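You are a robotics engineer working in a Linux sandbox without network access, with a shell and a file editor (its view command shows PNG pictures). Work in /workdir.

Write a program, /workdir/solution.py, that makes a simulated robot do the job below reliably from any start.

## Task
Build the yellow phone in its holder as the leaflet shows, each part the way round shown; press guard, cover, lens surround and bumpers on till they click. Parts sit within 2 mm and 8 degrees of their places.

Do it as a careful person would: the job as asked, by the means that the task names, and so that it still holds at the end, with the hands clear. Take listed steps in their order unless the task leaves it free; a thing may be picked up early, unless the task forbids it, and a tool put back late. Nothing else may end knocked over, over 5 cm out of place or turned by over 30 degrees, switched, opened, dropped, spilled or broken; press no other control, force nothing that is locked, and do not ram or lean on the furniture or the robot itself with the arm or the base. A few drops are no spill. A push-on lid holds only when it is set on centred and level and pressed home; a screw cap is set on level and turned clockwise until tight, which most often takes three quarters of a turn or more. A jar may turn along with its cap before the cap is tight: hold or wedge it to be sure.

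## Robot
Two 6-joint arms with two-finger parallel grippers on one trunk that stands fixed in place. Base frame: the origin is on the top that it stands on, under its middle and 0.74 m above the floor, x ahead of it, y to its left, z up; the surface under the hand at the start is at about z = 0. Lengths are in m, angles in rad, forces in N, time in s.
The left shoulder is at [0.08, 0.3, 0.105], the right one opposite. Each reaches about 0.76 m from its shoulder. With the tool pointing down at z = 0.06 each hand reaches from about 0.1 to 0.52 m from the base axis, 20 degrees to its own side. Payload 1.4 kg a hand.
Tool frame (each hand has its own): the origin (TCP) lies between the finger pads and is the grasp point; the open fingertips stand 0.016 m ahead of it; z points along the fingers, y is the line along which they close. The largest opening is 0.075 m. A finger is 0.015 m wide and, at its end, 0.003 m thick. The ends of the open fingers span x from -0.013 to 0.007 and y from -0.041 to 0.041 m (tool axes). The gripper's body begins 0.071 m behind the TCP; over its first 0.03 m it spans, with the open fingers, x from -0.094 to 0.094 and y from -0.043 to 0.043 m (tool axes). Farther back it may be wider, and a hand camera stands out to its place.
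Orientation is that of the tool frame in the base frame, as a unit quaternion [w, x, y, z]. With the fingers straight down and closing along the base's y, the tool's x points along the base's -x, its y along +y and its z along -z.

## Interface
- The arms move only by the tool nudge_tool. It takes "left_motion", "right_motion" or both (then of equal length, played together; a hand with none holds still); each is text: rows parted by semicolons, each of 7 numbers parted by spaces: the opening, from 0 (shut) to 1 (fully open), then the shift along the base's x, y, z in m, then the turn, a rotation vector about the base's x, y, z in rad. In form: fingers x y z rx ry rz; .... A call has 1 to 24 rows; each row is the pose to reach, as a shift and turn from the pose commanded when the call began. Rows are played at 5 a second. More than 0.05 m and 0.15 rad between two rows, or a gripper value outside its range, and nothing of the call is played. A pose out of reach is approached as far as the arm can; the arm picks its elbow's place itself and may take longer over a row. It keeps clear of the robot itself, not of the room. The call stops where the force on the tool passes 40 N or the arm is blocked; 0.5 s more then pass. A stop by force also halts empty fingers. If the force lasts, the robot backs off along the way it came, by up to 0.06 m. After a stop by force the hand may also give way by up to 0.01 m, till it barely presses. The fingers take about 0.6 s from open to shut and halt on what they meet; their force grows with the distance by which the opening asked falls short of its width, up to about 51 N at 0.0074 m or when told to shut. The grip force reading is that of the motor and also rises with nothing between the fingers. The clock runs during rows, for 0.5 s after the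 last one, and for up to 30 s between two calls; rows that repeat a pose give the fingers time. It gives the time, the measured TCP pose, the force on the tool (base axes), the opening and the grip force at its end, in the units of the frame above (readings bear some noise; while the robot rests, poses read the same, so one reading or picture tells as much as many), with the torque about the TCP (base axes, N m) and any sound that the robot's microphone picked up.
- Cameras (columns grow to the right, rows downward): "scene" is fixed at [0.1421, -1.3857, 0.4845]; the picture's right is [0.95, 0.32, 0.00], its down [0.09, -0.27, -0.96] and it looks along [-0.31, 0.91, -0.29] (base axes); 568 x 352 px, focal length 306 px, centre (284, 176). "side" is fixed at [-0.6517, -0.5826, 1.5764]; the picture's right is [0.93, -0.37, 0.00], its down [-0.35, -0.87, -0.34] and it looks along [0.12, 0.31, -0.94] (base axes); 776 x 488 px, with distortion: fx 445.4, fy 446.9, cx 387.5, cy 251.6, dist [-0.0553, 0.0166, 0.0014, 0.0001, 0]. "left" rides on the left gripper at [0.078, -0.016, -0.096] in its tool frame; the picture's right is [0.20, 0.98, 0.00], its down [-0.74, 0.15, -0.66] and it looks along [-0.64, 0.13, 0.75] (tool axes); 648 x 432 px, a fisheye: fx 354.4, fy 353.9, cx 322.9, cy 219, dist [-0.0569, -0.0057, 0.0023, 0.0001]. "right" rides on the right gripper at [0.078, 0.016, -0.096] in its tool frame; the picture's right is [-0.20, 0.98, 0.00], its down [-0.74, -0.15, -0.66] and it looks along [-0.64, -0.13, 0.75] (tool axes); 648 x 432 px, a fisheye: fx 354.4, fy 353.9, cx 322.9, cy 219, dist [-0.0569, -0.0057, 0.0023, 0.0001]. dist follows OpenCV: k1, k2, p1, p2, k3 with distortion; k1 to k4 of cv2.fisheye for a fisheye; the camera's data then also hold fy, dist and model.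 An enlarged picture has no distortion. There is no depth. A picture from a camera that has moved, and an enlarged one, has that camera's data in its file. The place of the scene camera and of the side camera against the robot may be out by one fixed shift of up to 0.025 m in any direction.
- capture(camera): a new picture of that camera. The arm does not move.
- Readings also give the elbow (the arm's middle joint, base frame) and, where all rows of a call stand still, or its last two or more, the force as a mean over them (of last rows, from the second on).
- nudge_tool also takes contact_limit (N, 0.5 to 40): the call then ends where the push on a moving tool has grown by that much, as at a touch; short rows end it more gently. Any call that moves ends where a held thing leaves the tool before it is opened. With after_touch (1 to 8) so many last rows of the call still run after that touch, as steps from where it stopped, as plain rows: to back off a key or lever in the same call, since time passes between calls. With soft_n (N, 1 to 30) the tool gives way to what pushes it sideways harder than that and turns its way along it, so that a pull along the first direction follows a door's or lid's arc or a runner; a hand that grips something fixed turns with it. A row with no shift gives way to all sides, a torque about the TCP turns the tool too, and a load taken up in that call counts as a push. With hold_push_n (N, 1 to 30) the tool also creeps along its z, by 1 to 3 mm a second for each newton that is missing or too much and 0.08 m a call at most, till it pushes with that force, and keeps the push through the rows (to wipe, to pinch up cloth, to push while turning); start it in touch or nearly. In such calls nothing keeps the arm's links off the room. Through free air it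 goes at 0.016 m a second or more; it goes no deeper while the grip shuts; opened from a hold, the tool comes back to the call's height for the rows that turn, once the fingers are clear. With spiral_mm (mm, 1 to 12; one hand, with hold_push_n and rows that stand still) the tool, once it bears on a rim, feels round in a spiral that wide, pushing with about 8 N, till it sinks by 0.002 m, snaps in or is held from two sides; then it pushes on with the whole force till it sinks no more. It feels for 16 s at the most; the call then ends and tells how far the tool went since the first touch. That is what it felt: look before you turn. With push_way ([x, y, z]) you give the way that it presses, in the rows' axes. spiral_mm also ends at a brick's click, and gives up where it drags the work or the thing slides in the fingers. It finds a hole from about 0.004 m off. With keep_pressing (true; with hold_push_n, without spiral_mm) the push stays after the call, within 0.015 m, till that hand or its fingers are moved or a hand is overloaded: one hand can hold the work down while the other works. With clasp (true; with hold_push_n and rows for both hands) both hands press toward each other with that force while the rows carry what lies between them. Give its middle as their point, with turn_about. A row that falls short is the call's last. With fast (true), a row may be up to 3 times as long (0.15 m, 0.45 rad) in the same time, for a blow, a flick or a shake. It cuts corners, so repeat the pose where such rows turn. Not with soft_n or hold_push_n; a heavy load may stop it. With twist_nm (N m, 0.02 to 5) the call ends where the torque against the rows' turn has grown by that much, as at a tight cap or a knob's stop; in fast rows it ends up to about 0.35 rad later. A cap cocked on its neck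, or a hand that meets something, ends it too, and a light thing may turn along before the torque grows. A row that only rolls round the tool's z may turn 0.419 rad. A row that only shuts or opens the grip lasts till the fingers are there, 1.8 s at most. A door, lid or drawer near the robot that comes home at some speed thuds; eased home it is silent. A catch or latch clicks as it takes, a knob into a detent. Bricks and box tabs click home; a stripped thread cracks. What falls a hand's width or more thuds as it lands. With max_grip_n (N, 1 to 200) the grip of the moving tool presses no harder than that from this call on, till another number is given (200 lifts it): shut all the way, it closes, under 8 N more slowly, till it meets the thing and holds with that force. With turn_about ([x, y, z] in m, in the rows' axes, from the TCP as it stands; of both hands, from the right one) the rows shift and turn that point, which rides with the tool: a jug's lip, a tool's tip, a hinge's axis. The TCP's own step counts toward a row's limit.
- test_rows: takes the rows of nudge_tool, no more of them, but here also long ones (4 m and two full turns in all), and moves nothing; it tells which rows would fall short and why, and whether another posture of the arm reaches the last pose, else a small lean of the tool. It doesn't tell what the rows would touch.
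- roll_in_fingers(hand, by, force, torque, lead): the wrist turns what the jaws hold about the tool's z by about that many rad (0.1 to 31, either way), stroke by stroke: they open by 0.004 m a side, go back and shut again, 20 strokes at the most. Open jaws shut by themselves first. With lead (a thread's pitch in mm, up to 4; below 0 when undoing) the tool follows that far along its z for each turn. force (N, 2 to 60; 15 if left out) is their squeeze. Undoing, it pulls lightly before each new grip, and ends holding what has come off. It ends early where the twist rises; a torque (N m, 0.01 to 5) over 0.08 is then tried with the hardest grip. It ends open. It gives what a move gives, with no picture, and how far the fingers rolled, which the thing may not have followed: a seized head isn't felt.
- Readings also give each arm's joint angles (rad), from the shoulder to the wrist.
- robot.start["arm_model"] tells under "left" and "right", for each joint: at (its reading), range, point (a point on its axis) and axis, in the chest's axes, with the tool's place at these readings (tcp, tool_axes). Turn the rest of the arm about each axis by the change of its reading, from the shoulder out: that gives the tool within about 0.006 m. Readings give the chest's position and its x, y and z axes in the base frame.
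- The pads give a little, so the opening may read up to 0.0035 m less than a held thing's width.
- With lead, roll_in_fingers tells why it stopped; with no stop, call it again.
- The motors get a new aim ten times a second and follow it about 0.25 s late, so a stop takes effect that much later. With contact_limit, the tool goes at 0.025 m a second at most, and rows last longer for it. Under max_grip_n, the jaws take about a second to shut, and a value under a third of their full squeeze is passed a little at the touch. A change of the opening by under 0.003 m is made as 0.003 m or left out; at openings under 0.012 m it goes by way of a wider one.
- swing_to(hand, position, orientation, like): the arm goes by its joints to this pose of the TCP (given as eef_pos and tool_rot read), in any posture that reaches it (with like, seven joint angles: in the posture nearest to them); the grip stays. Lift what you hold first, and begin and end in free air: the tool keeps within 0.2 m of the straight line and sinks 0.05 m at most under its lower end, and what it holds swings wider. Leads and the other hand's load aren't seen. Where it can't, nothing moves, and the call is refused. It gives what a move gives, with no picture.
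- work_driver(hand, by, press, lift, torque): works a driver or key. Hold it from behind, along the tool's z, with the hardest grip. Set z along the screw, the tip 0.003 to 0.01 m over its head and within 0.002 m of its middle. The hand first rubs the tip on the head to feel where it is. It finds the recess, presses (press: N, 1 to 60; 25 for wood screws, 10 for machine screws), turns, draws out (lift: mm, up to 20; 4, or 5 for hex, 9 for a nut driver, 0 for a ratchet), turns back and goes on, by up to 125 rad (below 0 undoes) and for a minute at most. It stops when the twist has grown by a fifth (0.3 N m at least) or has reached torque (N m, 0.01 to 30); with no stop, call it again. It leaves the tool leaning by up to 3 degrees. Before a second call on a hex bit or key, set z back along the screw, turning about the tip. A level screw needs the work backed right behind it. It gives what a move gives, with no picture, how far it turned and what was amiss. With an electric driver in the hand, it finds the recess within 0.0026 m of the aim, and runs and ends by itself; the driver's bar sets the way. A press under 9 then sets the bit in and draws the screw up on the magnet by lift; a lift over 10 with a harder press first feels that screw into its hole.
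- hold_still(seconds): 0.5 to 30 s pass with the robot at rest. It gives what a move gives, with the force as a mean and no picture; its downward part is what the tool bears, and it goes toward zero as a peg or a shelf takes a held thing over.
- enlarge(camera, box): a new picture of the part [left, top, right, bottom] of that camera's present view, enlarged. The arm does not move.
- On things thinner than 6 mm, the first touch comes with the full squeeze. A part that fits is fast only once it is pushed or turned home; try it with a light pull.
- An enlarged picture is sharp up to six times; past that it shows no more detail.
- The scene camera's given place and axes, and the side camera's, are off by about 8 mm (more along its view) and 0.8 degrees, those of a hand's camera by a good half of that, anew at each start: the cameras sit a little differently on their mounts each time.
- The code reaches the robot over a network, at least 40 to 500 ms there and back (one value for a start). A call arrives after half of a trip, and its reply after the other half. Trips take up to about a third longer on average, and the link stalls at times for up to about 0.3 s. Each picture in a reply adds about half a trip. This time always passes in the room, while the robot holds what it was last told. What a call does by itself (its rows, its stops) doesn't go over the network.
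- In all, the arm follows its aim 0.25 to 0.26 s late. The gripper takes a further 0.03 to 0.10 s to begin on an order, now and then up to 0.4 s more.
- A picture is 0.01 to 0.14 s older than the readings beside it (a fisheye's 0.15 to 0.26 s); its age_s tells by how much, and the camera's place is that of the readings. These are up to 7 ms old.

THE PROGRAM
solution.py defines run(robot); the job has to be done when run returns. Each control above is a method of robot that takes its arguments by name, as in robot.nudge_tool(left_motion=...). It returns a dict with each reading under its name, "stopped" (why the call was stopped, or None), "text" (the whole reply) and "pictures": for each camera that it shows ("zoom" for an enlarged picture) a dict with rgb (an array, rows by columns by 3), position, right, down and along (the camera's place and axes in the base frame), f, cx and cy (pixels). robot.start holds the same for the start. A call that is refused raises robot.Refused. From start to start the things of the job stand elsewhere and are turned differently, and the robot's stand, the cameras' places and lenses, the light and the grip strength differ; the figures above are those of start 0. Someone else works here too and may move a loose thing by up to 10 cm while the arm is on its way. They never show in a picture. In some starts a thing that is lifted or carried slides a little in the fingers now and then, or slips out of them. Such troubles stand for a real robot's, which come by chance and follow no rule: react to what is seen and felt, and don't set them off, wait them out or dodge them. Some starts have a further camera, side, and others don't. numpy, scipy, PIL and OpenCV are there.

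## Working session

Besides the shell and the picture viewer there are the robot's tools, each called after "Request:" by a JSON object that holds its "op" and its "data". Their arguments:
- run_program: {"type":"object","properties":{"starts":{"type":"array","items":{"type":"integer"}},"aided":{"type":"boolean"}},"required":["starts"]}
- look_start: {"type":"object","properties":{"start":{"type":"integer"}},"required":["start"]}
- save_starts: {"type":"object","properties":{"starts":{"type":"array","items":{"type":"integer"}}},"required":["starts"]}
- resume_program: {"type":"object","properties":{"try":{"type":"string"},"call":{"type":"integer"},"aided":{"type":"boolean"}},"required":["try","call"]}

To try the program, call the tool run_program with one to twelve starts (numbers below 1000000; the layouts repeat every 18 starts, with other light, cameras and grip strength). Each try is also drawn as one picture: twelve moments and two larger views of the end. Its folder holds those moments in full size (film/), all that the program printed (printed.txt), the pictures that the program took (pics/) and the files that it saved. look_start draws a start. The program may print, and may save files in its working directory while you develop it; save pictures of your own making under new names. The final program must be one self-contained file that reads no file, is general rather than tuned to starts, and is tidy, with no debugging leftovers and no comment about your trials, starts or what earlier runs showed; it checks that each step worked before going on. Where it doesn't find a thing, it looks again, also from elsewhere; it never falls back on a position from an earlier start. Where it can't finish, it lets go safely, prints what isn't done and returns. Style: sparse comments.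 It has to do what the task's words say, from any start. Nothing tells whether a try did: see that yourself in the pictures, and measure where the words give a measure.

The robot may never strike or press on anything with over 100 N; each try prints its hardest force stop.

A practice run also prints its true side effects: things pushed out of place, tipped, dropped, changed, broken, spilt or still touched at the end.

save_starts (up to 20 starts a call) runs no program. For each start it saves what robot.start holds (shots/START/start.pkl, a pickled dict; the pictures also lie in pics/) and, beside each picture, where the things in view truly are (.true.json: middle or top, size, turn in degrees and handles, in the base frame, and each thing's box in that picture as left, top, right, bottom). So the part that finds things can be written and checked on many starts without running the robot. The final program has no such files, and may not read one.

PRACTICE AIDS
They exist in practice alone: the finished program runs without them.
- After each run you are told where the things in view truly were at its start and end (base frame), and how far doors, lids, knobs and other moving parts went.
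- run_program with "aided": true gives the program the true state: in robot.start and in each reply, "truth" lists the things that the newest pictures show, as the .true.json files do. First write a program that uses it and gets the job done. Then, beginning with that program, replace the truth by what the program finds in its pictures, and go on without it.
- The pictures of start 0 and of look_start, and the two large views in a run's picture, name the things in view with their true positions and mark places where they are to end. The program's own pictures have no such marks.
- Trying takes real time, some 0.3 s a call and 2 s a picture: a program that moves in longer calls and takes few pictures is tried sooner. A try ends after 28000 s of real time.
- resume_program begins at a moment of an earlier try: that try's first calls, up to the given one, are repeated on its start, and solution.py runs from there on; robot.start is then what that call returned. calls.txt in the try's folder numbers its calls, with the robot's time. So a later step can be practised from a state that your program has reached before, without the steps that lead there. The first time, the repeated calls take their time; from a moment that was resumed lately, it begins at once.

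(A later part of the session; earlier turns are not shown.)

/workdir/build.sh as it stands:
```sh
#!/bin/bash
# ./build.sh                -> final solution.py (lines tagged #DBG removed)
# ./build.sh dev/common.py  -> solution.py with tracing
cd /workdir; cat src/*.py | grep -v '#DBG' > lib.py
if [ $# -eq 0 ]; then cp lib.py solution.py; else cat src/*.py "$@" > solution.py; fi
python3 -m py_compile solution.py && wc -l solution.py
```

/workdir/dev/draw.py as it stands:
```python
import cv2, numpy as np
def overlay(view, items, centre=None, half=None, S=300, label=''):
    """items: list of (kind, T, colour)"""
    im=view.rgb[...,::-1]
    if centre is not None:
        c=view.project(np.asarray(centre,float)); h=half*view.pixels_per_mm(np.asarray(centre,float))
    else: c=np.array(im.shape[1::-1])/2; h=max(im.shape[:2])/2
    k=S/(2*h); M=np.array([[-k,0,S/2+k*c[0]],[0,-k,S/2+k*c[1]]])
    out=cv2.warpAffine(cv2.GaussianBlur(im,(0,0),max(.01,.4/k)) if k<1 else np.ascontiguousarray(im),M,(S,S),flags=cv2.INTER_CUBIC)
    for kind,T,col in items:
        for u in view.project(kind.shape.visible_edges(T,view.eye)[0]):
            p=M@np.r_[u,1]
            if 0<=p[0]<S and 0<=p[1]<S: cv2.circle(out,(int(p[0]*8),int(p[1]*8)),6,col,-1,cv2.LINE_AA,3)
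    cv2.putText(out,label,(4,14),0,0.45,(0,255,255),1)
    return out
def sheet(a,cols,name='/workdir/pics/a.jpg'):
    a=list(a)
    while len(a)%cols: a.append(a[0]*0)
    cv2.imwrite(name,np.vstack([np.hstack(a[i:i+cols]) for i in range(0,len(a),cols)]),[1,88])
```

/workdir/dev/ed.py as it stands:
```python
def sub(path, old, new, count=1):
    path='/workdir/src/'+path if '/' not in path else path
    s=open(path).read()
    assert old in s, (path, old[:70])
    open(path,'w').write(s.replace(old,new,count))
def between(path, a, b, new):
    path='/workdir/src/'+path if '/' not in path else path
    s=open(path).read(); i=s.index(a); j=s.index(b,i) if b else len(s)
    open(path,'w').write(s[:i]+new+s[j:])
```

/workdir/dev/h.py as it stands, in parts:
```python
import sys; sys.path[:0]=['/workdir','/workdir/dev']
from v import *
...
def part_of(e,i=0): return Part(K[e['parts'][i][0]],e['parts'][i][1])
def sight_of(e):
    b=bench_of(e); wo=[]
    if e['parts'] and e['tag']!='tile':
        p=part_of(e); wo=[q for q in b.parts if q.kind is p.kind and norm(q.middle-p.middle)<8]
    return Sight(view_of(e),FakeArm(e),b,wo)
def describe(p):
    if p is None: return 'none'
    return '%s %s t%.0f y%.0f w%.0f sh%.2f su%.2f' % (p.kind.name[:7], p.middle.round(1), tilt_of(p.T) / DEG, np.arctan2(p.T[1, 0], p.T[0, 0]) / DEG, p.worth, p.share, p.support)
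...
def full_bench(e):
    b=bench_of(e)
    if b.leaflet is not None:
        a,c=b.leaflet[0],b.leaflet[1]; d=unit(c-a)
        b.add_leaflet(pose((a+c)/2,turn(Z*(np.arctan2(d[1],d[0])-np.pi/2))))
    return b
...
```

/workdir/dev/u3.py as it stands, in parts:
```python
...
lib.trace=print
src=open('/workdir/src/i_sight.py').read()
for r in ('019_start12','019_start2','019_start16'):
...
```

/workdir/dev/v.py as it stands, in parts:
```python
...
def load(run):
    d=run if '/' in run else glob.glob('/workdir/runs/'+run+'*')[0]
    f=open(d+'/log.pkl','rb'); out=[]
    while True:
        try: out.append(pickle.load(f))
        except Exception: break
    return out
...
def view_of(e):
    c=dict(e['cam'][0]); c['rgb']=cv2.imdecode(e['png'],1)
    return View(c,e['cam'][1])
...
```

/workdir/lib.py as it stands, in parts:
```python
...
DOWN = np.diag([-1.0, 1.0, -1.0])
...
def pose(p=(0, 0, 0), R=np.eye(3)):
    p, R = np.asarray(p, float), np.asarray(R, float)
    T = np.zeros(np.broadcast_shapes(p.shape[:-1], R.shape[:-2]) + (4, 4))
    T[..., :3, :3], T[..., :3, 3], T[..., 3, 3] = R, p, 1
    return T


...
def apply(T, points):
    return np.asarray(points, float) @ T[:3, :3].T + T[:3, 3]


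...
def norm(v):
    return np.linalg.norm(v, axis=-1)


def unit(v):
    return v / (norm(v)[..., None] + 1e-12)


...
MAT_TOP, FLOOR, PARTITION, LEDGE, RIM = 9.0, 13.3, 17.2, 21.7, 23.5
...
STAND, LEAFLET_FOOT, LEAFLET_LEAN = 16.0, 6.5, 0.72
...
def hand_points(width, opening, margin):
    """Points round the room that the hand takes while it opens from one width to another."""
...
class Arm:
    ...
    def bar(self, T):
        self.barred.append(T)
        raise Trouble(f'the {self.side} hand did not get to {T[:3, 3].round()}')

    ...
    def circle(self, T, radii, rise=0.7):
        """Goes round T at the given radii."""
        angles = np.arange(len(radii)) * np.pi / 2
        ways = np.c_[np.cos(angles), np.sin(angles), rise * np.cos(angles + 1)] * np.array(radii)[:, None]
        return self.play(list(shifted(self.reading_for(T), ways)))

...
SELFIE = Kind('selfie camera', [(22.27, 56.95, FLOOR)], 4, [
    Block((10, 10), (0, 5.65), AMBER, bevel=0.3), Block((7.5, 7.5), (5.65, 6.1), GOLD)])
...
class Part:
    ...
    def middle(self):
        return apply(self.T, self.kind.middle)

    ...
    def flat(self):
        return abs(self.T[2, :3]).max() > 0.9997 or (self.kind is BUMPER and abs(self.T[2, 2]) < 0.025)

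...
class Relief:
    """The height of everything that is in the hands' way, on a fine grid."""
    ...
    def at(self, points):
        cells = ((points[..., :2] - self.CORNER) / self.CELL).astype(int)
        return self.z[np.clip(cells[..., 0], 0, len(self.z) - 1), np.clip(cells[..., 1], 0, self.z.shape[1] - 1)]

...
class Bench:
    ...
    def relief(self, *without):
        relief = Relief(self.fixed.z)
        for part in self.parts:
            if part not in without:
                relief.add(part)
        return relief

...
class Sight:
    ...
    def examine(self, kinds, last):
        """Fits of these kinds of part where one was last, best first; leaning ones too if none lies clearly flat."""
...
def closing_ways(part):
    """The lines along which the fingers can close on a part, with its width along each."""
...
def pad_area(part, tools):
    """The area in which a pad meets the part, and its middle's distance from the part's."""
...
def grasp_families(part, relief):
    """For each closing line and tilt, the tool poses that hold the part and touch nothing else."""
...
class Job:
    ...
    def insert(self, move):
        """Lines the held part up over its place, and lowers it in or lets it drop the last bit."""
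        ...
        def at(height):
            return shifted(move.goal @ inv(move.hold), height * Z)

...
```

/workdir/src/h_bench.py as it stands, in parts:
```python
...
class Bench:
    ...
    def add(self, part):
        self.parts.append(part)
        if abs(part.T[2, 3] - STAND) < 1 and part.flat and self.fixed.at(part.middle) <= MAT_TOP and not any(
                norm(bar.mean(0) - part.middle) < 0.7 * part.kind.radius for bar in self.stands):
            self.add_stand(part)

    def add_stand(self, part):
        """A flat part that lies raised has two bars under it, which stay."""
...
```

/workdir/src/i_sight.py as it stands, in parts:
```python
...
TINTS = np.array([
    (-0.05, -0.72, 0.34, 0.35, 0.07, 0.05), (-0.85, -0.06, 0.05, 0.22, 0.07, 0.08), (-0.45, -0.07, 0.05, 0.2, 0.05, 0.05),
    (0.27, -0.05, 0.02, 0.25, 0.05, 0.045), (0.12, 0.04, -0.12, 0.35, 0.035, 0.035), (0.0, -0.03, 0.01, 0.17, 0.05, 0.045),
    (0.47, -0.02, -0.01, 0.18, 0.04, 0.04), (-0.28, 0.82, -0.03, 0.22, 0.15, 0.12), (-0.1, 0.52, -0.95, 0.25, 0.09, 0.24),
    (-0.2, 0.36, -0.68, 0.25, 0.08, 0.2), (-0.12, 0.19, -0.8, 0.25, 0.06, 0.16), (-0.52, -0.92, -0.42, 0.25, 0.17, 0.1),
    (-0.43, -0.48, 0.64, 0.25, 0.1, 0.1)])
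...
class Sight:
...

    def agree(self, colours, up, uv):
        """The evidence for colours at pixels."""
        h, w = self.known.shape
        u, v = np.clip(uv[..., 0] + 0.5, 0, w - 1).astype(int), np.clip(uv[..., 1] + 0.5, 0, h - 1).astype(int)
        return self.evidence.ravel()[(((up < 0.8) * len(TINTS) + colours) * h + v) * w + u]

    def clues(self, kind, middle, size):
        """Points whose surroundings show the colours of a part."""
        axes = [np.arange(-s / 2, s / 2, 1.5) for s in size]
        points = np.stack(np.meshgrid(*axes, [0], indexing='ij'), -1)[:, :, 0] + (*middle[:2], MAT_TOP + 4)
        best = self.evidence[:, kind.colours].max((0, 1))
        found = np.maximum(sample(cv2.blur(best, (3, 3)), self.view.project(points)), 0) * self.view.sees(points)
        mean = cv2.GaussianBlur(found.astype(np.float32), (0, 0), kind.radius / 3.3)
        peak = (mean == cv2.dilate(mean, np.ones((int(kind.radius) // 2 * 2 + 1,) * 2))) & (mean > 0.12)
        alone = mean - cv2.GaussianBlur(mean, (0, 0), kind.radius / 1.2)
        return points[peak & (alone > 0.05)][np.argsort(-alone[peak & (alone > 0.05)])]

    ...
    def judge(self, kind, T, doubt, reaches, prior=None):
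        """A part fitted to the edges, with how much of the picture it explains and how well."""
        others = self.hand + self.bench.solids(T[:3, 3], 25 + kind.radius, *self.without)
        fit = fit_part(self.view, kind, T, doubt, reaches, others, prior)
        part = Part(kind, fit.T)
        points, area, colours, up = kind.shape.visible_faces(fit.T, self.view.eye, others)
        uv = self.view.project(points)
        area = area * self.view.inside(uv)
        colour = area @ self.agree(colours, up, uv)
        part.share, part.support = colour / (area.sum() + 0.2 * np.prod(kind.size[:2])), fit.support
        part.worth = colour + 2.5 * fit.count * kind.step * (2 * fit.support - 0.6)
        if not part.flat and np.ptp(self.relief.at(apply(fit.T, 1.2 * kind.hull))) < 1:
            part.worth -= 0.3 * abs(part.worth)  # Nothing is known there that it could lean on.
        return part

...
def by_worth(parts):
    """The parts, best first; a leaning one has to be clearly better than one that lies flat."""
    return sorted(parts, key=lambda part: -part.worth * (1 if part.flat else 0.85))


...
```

```bash
cd /workdir; python3 - <<'EOF'
import sys; sys.path.insert(0,'dev')
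from h import *
ims=[]
for r,i in (('021_start3',71),('021_start15',71),('021_start14',68)):
    e=load(r)[i]; b=full_bench(e); z=b.relief().z
    im=cv2.applyColorMap(np.clip(z*7,0,255).astype(np.uint8),cv2.COLORMAP_JET)[::-1,::-1][400:1500,300:1800]
    p=part_of(e); c=(p.middle[:2]-Relief.CORNER)/.5; im=np.ascontiguousarray(im); cv2.circle(im,(int(2080-c[1]-300),int(1800-c[0]-400)),14,(255,255,255),2)
    ims.append(cv2.resize(im,None,fx=.35,fy=.35,interpolation=cv2.INTER_AREA))
sheet(ims,3)
EOF
grep adopt runs/021_start3/trace.txt
```

```text
  adopt cover [110.3   0.2  18.5] t0 y-0 w7391 sh0.74 su0.87
  adopt battery [  95.1 -139.9   12.7] t0 y0 w3539 sh0.62 su0.98
  adopt guard [ 80.  205.   17.8] t0 y-0 w2337 sh0.75 su0.98
  adopt logic board [ 80.1 135.1  17.5] t0 y-0 w1646 sh0.54 su0.76
  adopt lens surround [  95.2 -214.6   17.7] t0 y-0 w604 sh0.53 su0.76
  adopt loudspeaker [154.5 -93.2  12.5] t0 y112 w553 sh0.70 su0.77
  adopt port board [  -4.9 -169.8   18. ] t0 y-0 w479 sh0.65 su0.71
  adopt large camera [ -9.9 125.1  12.7] t0 y90 w408 sh0.54 su0.75
  adopt earpiece [-72.   76.3  11.7] t0 y13 w323 sh0.44 su0.81
  adopt blue camera [ 94.3 287.7   3.9] t0 y-15 w289 sh0.42 su0.78
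  adopt vibration motor [-34.8 100.1  11.7] t0 y179 w286 sh0.54 su0.72
  adopt bumper [ -64.3 -299.6    3. ] t180 y-6 w277 sh0.69 su1.00
  adopt bumper [-173.7 -138.9    3. ] t180 y-3 w274 sh0.54 su0.98
  adopt bumper [ -39.6 -167.1   12. ] t180 y2 w260 sh0.55 su1.00
  adopt selfie camera [134.6 141.3  12.1] t180 y-2 w196 sh0.57 su0.74
  adopt bumper [-101.6 -258.8    3. ] t180 y-7 w188 sh0.68 su0.78
```

View /workdir/pics/a.jpg

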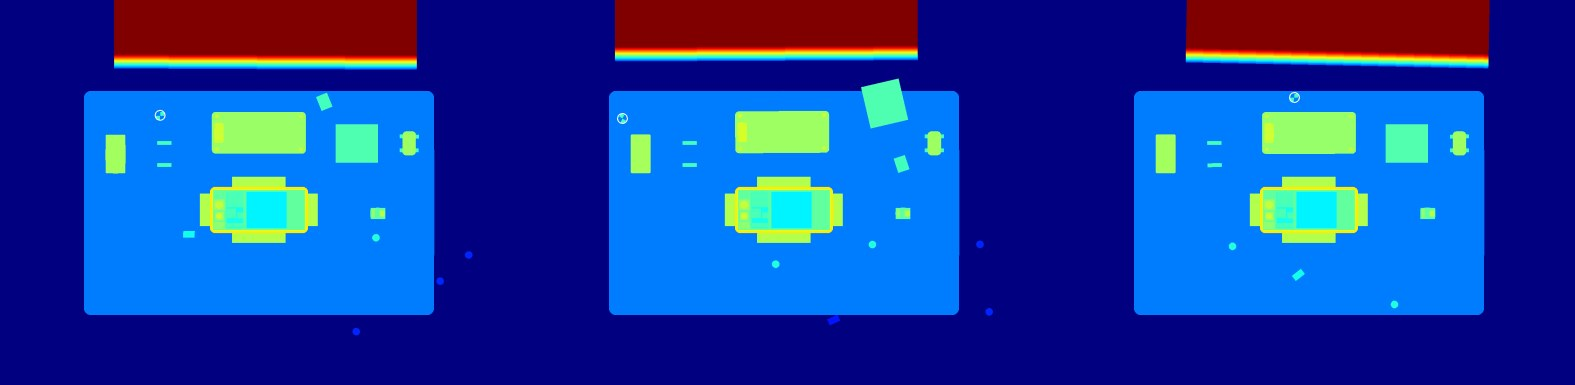

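```bash
cd /workdir; python3 - <<'EOF'
import sys; sys.path.insert(0,'dev')
from h import *
e=load('021_start3')[71]; b=full_bench(e); p=part_of(e); rel=b.relief()
print(p.T, p.bottom, p.flat)
fam=list(grasp_families(p,rel)); print(len(fam),[len(f[0]) for f in fam])
print(closing_ways(p))
T=pose(p.middle,DOWN); pts=apply(T,hand_points(10,20,1.5)); d=rel.at(pts)-pts[:,2]; print(d.max(),pts[d.argmax()])
print(pad_area(p,T[None]))
print([ (q.kind.name,q.middle) for q in b.parts if q.kind is SELFIE])
EOF
```

```text
[[  0.03  -1.     0.   135.22]
 [  1.     0.03   0.   141.29]
 [ -0.     0.     1.     9.01]
 [  0.     0.     0.     1.  ]] 9.010426031379927 True
6 [3, 1, 2, 2, 1, 1]
[(array([ 0.03,  1.  , -0.  ]), np.float64(10.0)), (array([-0.03, -1.  ,  0.  ]), np.float64(10.0)), (array([-1.  ,  0.03,  0.  ]), np.float64(10.0)), (array([ 1.  , -0.03, -0.  ]), np.float64(10.0))]
3.938390398960321 [138.26 135.99  12.06]
(array([19.8]), array([0.58]))
[]
```

```bash
cd /workdir; python3 - <<'EOF'
import sys; sys.path.insert(0,'/workdir/dev')
from ed import *
sub('h_bench.py',"""        if abs(part.T[2, 3] - STAND) < 1 and part.flat and self.fixed.at(part.middle) <= MAT_TOP and not any(
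                norm(bar.mean(0) - part.middle) < 0.7 * part.kind.radius for bar in self.stands):
            self.add_stand(part)""","""        raised = not part.kind.chunky and part.T[2, 2] > 0.999 and abs(part.T[2, 3] - STAND) < 1
        if raised and self.fixed.at(part.middle) <= MAT_TOP and not any(
                norm(bar.mean(0) - part.middle) < 0.7 * part.kind.radius for bar in self.stands):
            self.add_stand(part)""")
EOF
./build.sh dev/common.py; cat > dev/u6.py <<'EOF'
from h import *
A=[]
for d in sorted(glob.glob('/workdir/runs/018*')+glob.glob('/workdir/runs/021*')):
    L=load(d); n=0
    for i,e in enumerate(L):
        if e['tag']=='inspect' and e['parts'] and e['parts'][0][0].startswith(sys.argv[1]) and n<2:
            e['stands']=e['stands'][:10]; s=sight_of(e); p=part_of(e); f=s.examine([p.kind],p); n+=1
            up=[q for q in f if q.T[2,2]>.9][:1]; dn=[q for q in f if q.T[2,2]<-.9][:1]
            print(d[-11:],i,' | '.join(describe(q)[-26:] for q in up+dn))
            A.append(overlay(s.view,[],p.middle,11,170,'%s %d'%(d[-7:],i)))
sheet(A,7)
EOF
python3 dev/u6.py selfie
```

```text
2024 solution.py
/018_start1 70  t0 y33 w306 sh0.63 su0.80 | 180 y33 w264 sh0.60 su0.89
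/018_start1 71  t0 y34 w387 sh0.65 su0.90 | 180 y34 w309 sh0.60 su0.97
/018_start4 54 t0 y105 w246 sh0.74 su0.67 | 180 y16 w190 sh0.74 su0.65
021_start12 73  t0 y37 w369 sh0.64 su0.87 | 180 y37 w300 sh0.61 su0.95
021_start14 67  t1 y93 w228 sh0.62 su0.69 | 179 y93 w241 sh0.52 su0.88
021_start14 68 ] t0 y4 w338 sh0.65 su0.82 | t180 y4 w250 sh0.60 su0.86
021_start15 71 t0 y-25 w220 sh0.63 su0.66 | 180 y65 w264 sh0.62 su0.89
021_start15 72 t0 y-25 w223 sh0.64 su0.66 | 80 y-25 w243 sh0.62 su0.84
/021_start3 71  t0 y88 w262 sh0.60 su0.74 | 180 y-2 w215 sh0.66 su0.76
/021_start3 75 162 y169 w42 sh0.51 su0.33
/021_start6 100  t0 y71 w272 sh0.76 su0.80 | 180 y70 w233 sh0.69 su0.87
```

View /workdir/pics/a.jpg

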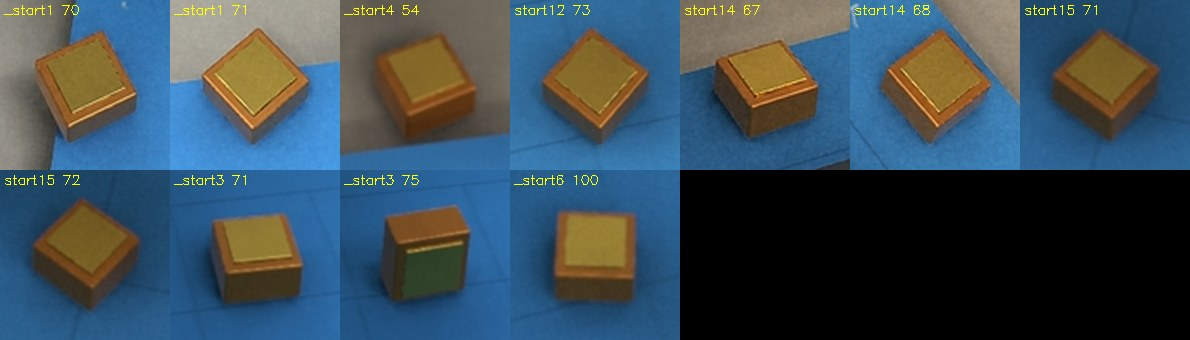

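```bash
cd /workdir; python3 - <<'EOF'
import sys; sys.path.insert(0,'/workdir/dev')
from ed import *
between('i_sight.py',"    def agree(","    def clues(",'''    def agree(self, colours, up, uv, table=None):
        """The evidence for colours at pixels."""
        h, w = self.known.shape
        u, v = np.clip(uv[..., 0] + 0.5, 0, w - 1).astype(int), np.clip(uv[..., 1] + 0.5, 0, h - 1).astype(int)
        return (self.evidence if table is None else table).ravel()[(((up < 0.8) * len(TINTS) + colours) * h + v) * w + u]

''')
sub('i_sight.py',"""        part.worth = colour + 2.5 * fit.count * kind.step * (2 * fit.support - 0.6)
""","""        own = np.max([self.agree(c, up, uv, self.density) for c in kind.colours], 0)
        misplaced = (area * (up > 0.8)) @ np.minimum(own - self.agree(colours, up, uv, self.density), 2)
        part.worth = colour - 0.5 * misplaced + 2.5 * fit.count * kind.step * (2 * fit.support - 0.6)
""")
sub('i_sight.py','''"""The parts, best first; a leaning one has to be clearly better than one that lies flat."""
    return sorted(parts, key=lambda part: -part.worth * (1 if part.flat else 0.85))''','''"""The parts, best first; one that lies in an unusual way has to be clearly better."""
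    return sorted(parts, key=lambda part: -part.worth * (0.85 if not part.flat else 1 if part.T[2, 2] > 0.9 else 0.93))''')
EOF
./build.sh dev/common.py; for k in selfie blue large ear loud vib; do python3 dev/u6.py $k; done; python3 - <<'EOF'
import sys; sys.path.insert(0,'/workdir/dev')
from h import *
A=[]
for r,names in (('021_start3','self'),('021_start14','self'),('021_start12','earp'),('021_start6','larg'),('021_start16','blue'),('021_start6','blue')):
    n=0
    for i,e in enumerate(load(r)):
        if e['tag'] in('inspect','track') and e['parts'] and e['parts'][0][0].startswith(names) and e['parts'][0][1][2,2]<.5 and n<5:
            p=part_of(e); v=view_of(e)
            if unit(v.eye-p.middle)@p.T[:3,2]<-0.05: A.append(overlay(v,[],p.middle,13,170,'%s %d'%(r[-7:],i))); n+=1
sheet(A,8)
EOF
```

```text
2026 solution.py
/018_start1 70  t0 y33 w306 sh0.63 su0.80 | 180 y33 w216 sh0.60 su0.89
/018_start1 71  t0 y34 w387 sh0.65 su0.90 | 180 y34 w255 sh0.60 su0.97
/018_start4 54 t0 y105 w246 sh0.74 su0.67 | 180 y16 w151 sh0.74 su0.65
021_start12 73  t0 y37 w369 sh0.64 su0.87 | 180 y37 w254 sh0.61 su0.95
021_start14 67  t1 y93 w228 sh0.62 su0.69 | 179 y93 w203 sh0.52 su0.88
021_start14 68 ] t0 y4 w338 sh0.65 su0.82 | t180 y4 w201 sh0.60 su0.86
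021_start15 71  t1 y64 w224 sh0.66 su0.67 | 180 y65 w225 sh0.62 su0.89
021_start15 72  t1 y64 w230 sh0.65 su0.68 | 180 y65 w208 sh0.62 su0.85
/021_start3 71  t0 y88 w261 sh0.60 su0.74 | 180 y-2 w181 sh0.66 su0.76
/021_start3 75 162 y169 w41 sh0.51 su0.33
/021_start6 100  t0 y71 w272 sh0.76 su0.80 | 180 y70 w189 sh0.69 su0.87
/018_start1 30 ] t0 y3 w361 sh0.62 su0.82 | t180 y3 w162 sh0.33 su0.76
/018_start4 25  t0 y47 w212 sh0.47 su0.63 | t180 y48 w50 sh0.14 su0.57
/018_start4 26  t0 y47 w215 sh0.43 su0.65 | t180 y47 w39 sh0.06 su0.58
021_start12 29  t0 y44 w453 sh0.69 su0.90 | 180 y45 w150 sh0.22 su0.77
021_start14 29  t0 y41 w505 sh0.76 su0.93 | 180 y41 w192 sh0.34 su0.80
021_start15 28 
021_start15 29 
021_start16 33 ] t1 y78 w-7 sh0.10 su0.35 | 179 y79 w224 sh0.61 su0.66
021_start16 34  t1 y78 w-28 sh0.09 su0.30 | 179 y78 w166 sh0.67 su0.52
/021_start3 31 t1 y-17 w292 sh0.56 su0.73 | 179 y-17 w50 sh0.11 su0.63
/021_start6 36 
/021_start6 37 
/018_start1 38  t1 y51 w460 sh0.58 su0.80 | t179 y51 w25 sh0.07 su0.61
/018_start4 36  t0 y46 w529 sh0.57 su0.88 | t180 y46 w92 sh0.21 su0.66
021_start12 40 t0 y-24 w483 sh0.52 su0.89 | 80 y-25 w135 sh0.27 su0.73
021_start14 40  t1 y67 w431 sh0.59 su0.76 | t179 y67 w92 sh0.18 su0.67
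021_start15 46  t0 y60 w524 sh0.52 su0.88 | 180 y60 w151 sh0.23 su0.74
021_start16 58 
021_start16 59 
/021_start3 41 ] t0 y0 w478 sh0.57 su0.82 | 180 y91 w158 sh0.22 su0.77
/021_start6 60 ] t0 y29 w8 sh-0.22 su0.61 | 180 y28 w326 sh0.11 su0.93
/021_start6 68 
/018_start1 46  t0 y21 w494 sh0.79 su0.94 | 180 y21 w286 sh0.39 su0.94
/018_start1 50  t0 y21 w483 sh0.78 su0.93 | 180 y21 w286 sh0.40 su0.94
/018_start4 45  t0 y75 w294 sh0.69 su0.77 | 180 y75 w170 sh0.41 su0.78
021_start12 54 157 y172 w38 sh0.29 su0.43
021_start12 55 
021_start14 50  t0 y19 w355 sh0.73 su0.78 | 173 y19 w189 sh0.38 su0.79
021_start14 56 t0 y179 w380 sh0.79 su0.78 | 180 y-1 w108 sh0.39 su0.57
021_start15 59 t0 y146 w382 sh0.71 su0.86 | 80 y146 w171 sh0.39 su0.76
/021_start3 59 0 y-170 w409 sh0.75 su0.84 | 0 y-170 w211 sh0.40 su0.80
/021_start6 88  t0 y55 w274 sh0.68 su0.72 | 8 y-125 w162 sh0.39 su0.93
/018_start1 91  t0 y37 w848 sh0.72 su0.99 | 180 y37 w345 sh0.31 su0.95
/018_start4 73  t0 y86 w521 sh0.68 su0.67 | 180 y86 w157 sh0.29 su0.67
021_start12 98 t1 y122 w501 sh0.69 su0.65 | 79 y122 w173 sh0.26 su0.66
021_start12 99 t0 y122 w593 sh0.70 su0.72 | 80 y123 w279 sh0.37 su0.75
021_start14 145 
021_start14 231 
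/018_start1 100 t0 y135 w309 sh0.67 su0.81 | 80 y135 w176 sh0.63 su0.76
/018_start1 101 t0 y134 w320 sh0.65 su0.76 | 80 y134 w201 sh0.57 su0.74
/018_start4 82 t0 y110 w369 sh0.63 su0.85 | 80 y110 w212 sh0.50 su0.82
021_start12 109 0 y86 w-158 sh-0.71 su0.00 | 0 y86 w-134 sh-0.73 su0.00
021_start12 111  t0 y84 w304 sh0.66 su0.76 | 180 y84 w142 sh0.58 su0.66
```

View /workdir/pics/a.jpg

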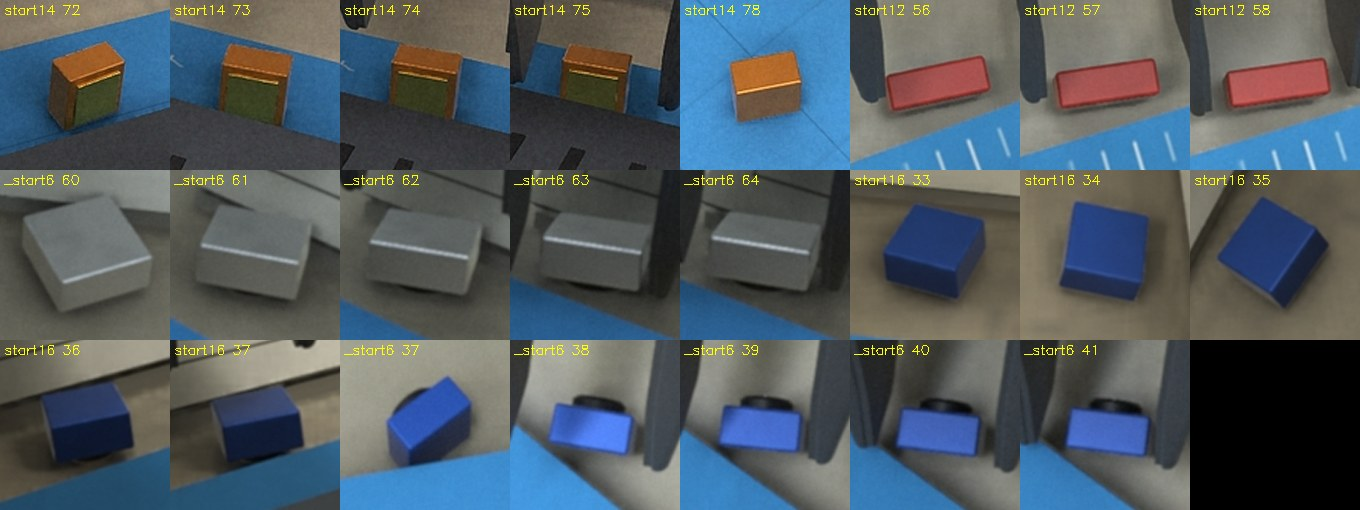

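```bash
cd /workdir; grep -A62 "===== port" runs/021_start6/trace.txt | cut -c1-200 | grep -v "rig 0"| tail -42
```

```text
  [pic 122 track]
  miss [0.61 1.57 0.45]
.1327 r 16  [  -5.5 -169.7   15.8] off [ 0.7 -0.2  0.6] [-0.2  0.   0. ] F [-0.4 -0.7  0.3] op 26.5  
.1331 r 16  [  -4.6 -169.5   16.9] off [-0.2 -0.3 -0.6] [-0.2  0.   0. ] F [-1.1  0.  -0.2] op 26.5  
.1335 r 16  [  -4.1 -170.    15.6] off [-0.8  0.1  0.7] [-0.2 -0.   0. ] F [ 0.  -0.4  0. ] op 26.5  
.1339 r 16  [  -4.8 -170.3   16.8] off [-0.   0.5 -0.4] [-0.3  0.2  0.2] F [2.3 1.2 1. ] op 26.5  
  track port board [  -4.8 -169.7   18. ] t0 y0 w407 sh0.30 su0.77 [ 0.01  0.13 -0.  ] [-0.    0.    0.09]
  [pic 123 track]
  miss [-0.16  0.1   0.7 ]
.1343 r 16  [  -5.9 -169.    15.6] off [ 1.1 -0.7  0.7] [-0.1 -0.1  0.2] F [ 0.3  0.1 -0.2] op 26.5  
.1347 r 16  [  -5.1 -169.4   16.4] off [ 0.3 -0.3 -0.1] [-0.1 -0.2  0.1] F [0.5 0.2 0. ] op 26.5  
  track port board [  -4.8 -169.7   18. ] t0 y0 w402 sh0.27 su0.78 [ 0.01  0.01 -0.  ] [-0.    0.   -0.01]
  [pic 124 track]
  miss [-1.05 -0.08 -0.15]
.1351 r 16  [  -4.6 -169.6   15.7] off [-0.3 -0.1  0.6] [ 0.2 -0.  -0.1] F [ 0.3  0.8 -0.7] op 26.5  
.1355 r 16  [  -3.8 -169.4   17.2] off [-1.  -0.3 -0.9] [0.1 0.2 0. ] F [ 0.   0.7 -0.3] op 26.5  
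.1359 r 16  [  -6.1 -170.2   15.6] off [1.3 0.5 0.7] [ 0.2 -0.   0.1] F [-0.8 -0.5  0.1] op 26.5  
.1362 r 16  [  -4.9 -169.9   16.3] off [0.1 0.2 0. ] [ 0.2 -0.1 -0.1] F [-0.1 -0.6 -0.5] op 26.5  
  track port board [  -4.8 -169.7   18. ] t0 y0 w427 sh0.34 su0.77 [ 0.01 -0.04 -0.  ] [ 0.    0.   -0.02]
  [pic 125 track]
  miss [ 0.19 -0.38 -0.06]
.1364 r 2 {'max_grip_n': 200} [  -5.4 -169.7   16.3] off [ 0.3  0.3 -0.1] [ 0.2 -0.1 -0.1] F [-0.8 -0.4 -0.1] op 14.4  
.1365 r 2  [  -5.4 -169.7   16.3] off [ 0.3  0.3 -0.1] [ 0.2 -0.1 -0.1] F [ 0.5  0.2 -0.4] op 14.4  
  held 14.4 16.0
.1366 r 3  [  -5.4 -169.6   23. ] off [ 0.  -0.   1.3] [ 0.  -0.1  0.1] F [ 1.7 -0.5 -0.2] op 14.4  
.1367 r 2  [  -5.5 -170.4   40.1] off [0.2 0.8 1.8] [ 0.1 -0.3 -0.1] F [-1.2 -0.7 -1.2] op 14.4  
.1369 r 4  [  0.4 -53.7  42.9] off [-0.4  0.2 -0.8] [-0.2 -0.1 -0.3] F [-2.8 -2.4 -1.1] op 14.4  
.1370 r 3  [  1.5 -53.   30.1] off [-1.4 -0.5 -2.5] [-0.3 -0.1 -0.2] F [-2.2 -2.2 -0.3] op 14.4  
  slide port board [  2.6 -54.9  32.3] t2 y0 w7 sh-0.28 su0.55 [0.15 0.22 0.58] [-1.76  0.05  0.1 ]
  in hand port board [  2.6 -54.8  31.9] t0 y0 w-1 sh-0.26 su0.52 [-0.36 -0.16 -0.12] [-0.03 -0.01  0.06]
  [pic 126 in hand]
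  miss [-2.56  1.22 -2.65] [-0.23 -0.07 -0.06]
.1374 r 16  [  0.3 -53.5  25.2] off [-0.5 -0.3 -0.8] [-0.2 -0.1 -0. ] F [1.4 1.9 1.5] op 14.4  
.1378 r 16  [ -0.2 -53.6  23.5] off [ 0.1 -0.3  0.9] [-0.1 -0.2 -0. ] F [-0.5  0.3 -0.5] op 14.4  
.1382 r 16  [  0.6 -52.9  25.6] off [-0.7 -0.9 -1.2] [-0.   0.  -0.1] F [ 0.3 -0.4  0.5] op 14.4  
.1386 r 16  [ -0.6 -55.2  23.2] off [0.4 1.4 1.2] [ 0.2 -0.2  0. ] F [-0.6 -0.4 -0.8] op 14.4  
  in hand port board [ -0.3 -53.6  24.5] t0 y0 w-7 sh-0.31 su0.54 [-0.3  -0.18 -0.11] [-0.02 -0.   -0.05]
  [pic 127 in hand]
  miss [0.35 0.01 1.77] [ 0.23 -0.21 -0.11]
.1387 r 3  [  1.2 -53.3  21.1] off [-1.4 -0.5 -2.9] [-0.1  0.2  0. ] F [1.4 1.3 0.6] op 14.4  
.1391 r 16  [  0.1 -53.8  18.9] off [-0.3 -0.  -0.7] [ 0.  -0.2 -0.1] F [ 0.8  1.2 -0.3] op 14.4  
.1395 r 16  [ -0.1 -54.3  18.6] off [-0.1  0.5 -0.4] [ 0.1 -0.3 -0.1] F [ 0.2 -0.6 -0.3] op 14.4  
```

```bash
cd /workdir; grep -A80 "===== port" runs/021_start6/trace.txt | cut -c1-260 | tail -18; grep -n "inspect port" -A1 runs/021_start6/trace.txt | sed -n '1,9p'; python3 dev/v.py 021_start6 4 380 126:25 127:25:r 133:30:r 133:30
```

```text
.1399 r 16  [  1.6 -53.2  19.7] off [-1.7 -0.6 -1.5] [-0.2  0.  -0.1] F [1.1 0.4 0.2] op 14.4  
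.1399 r 16  [  6.2 -53.6  22.1] off [-6.4 -0.2 -3.8] [ 0.1  0.9 -0.2] F [-0.6  0.4  1.2] op 0.0 BROKEN ['stopped in row 1 (right hand): the held thing left the tool; the commanded pose is now the measured one']
!!! ('it slipped out of the fingers', array([  6.2 , -53.6 ,  22.08]))
.1400 r 2 {'max_grip_n': 200} [  6.4 -53.4  22.5] off [-0.2 -0.2 -0.4] [ 0.   0.2 -0. ] F [-0.8  0.1  0.2] op 0.0  
.1402 r 4  [  5.5 -53.8  38.8] off [0.5 0.4 3.1] [ 0.3 -0.4  0. ] F [ 0.1  0.3 -0.4] op 0.0  
.1403 r 1  [  4.7 -53.9  39.8] off [0.8 0.  2.2] [ 0.1 -0.1 -0. ] F [-0.2 -0.7 -1.9] op 0.0  
.1405 r 8  [-16.9 -70.2 153.8] off [-0.9 -1.1  2.2] [ 0.3 -0.2 -0.4] F [-0.4 -0.2 -0.7] op 74.9  
.1406 r 2  [-17.  -70.4 154.6] off [-0.8 -0.8  1.4] [-0.  -0.3 -0.3] F [ 0.6 -0.4 -0.9] op 74.9  
  rig 0.77 735 [-1.47  0.31 -0.88] [-0.12 -0.32  0.31] sd [0.14 0.16 0.18]
  [pic 128 search]
.1407 r 2  [-63.9 -88.1 154.3] off [ 0.7 -0.5  1.6] [ 0.1 -0.4  0.2] F [2.1 1.4 2. ] op 74.9  
.1408 r 2  [-63.8 -88.2 154.2] off [ 0.6 -0.4  1.7] [ 0.1 -0.4  0.2] F [0.3 0.7 0.3] op 74.9  
  rig 0.75 950 [-0.14  0.45 -0.92] [-0.43 -0.01 -0.07] sd [0.11 0.14 0.13]
  [pic 129 search]
.1410 r 2  [-20.5 -37.5 147.8] off [ 1.1 -0.4 -0.6] [0.1 0.1 0.1] F [2.7 1.9 1.3] op 74.9  
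.1411 r 2  [-20.6 -37.6 147.6] off [ 1.2 -0.4 -0.4] [ 0.  -0.1  0.1] F [ 0.  -0.2  1.2] op 74.9  
  rig 0.78 798 [-0.5  -0.74 -0.62] [-0.34 -0.14 -0.04] sd [0.1  0.12 0.17]
  [pic 130 search]
931:  inspect port board [  -4.9 -169.8   18. ] t0 y-0 w423 sh0.47 su0.72
932-  [pic 119 inspect]
--
1026:  inspect port board [  4.  -54.3  19.6] t169 y175 w554 sh0.80 su0.82
1027-  [pic 133 inspect]
--
1031:  inspect port board [  3.9 -53.7  19.2] t168 y174 w399 sh0.43 su0.67
1032-  [pic 134 inspect]
--
```

View /workdir/pics/a.jpg

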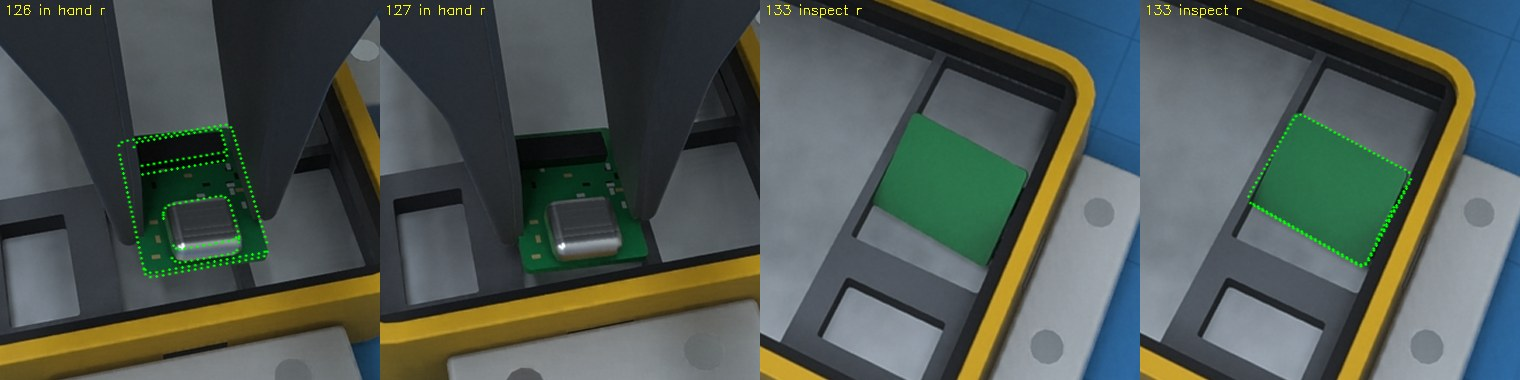

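```bash
cd /workdir; grep "adopt\|inspect" -A1 runs/021_start14/trace.txt | grep -A1 "loud" | grep -v "^--\|^\." | head -14;  grep "adopt\|inspect" -A1 runs/021_start16/trace.txt | grep -A1 "large" | grep -v "^--\|^\." | head -14; python3 dev/v.py 021_start14 4 380 145:30 231:30; cp pics/a.jpg pics/b.jpg; python3 dev/v.py 021_start16 4 380 58:30 59:30; python3 -c "
import cv2,numpy as np
a,b=cv2.imread('pics/b.jpg'),cv2.imread('pics/a.jpg'); cv2.imwrite('pics/a.jpg',np.hstack([a[:,:760],b[:,:760]]))"
```

```text
  adopt loudspeaker [-343.2   -8.4    8.2] t90 y-88 w412 sh0.80 su0.52
  adopt earpiece [-157.   -30.5    2.7] t0 y19 w396 sh0.52 su0.90
  adopt loudspeaker [-283.2  159.4   10.4] t90 y-164 w381 sh0.84 su0.33
  inspect loudspeaker [-285.4  163.    10. ] t89 y-164 w-203 sh-0.75 su0.00
  [pic 145 inspect]
  adopt loudspeaker [-235.7  275.1    3.5] t180 y89 w271 sh0.67 su0.28
  adopt loudspeaker [-234.  -219.3    3.6] t180 y0 w280 sh0.64 su0.33
  adopt loudspeaker [-283.4  167.5    8.2] t90 y-11 w408 sh0.84 su0.54
  inspect loudspeaker [-282.2  170.4    7.7] t89 y-102 w-189 sh-0.73 su0.00
  [pic 231 inspect]
  adopt loudspeaker [-327.6   59.4    3.5] t180 y170 w350 sh0.84 su0.27
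  adopt loudspeaker [-367.   -13.3   10.5] t90 y-3 w343 sh0.82 su0.27
  adopt loudspeaker [-270.5 -285.6    3.6] t180 y105 w352 sh0.83 su0.26
  adopt large camera [171.3 -28.3   7.5] t90 y93 w114 sh0.46 su0.54
  inspect large camera [164.9 -34.7  18.2] t52 y-32 w115 sh0.30 su0.50
  [pic 58 inspect]
  inspect large camera [168.5 -32.1  15.3] t142 y69 w72 sh0.18 su0.39
  [pic 59 inspect]
  inspect large camera [172.1 -29.2  15.5] t53 y121 w88 sh0.36 su0.38
  [pic 60 inspect]
  adopt large camera [-374.3 -231.2    7.5] t90 y-47 w176 sh0.64 su0.27
  inspect large camera [-374.5 -234.4    7. ] t90 y-47 w-98 sh-0.52 su0.00
  [pic 101 inspect]
  adopt large camera [-411.3  105.3    3.8] t180 y4 w190 sh0.69 su0.29
  adopt large camera [-334.8   86.1    3.7] t180 y8 w239 sh0.82 su0.33
  adopt large camera [-282.2 -102.1    3.8] t180 y0 w165 sh0.64 su0.41
  inspect large camera [-285.8 -108.7    3.7] t0 y22 w115 sh0.42 su0.02
```

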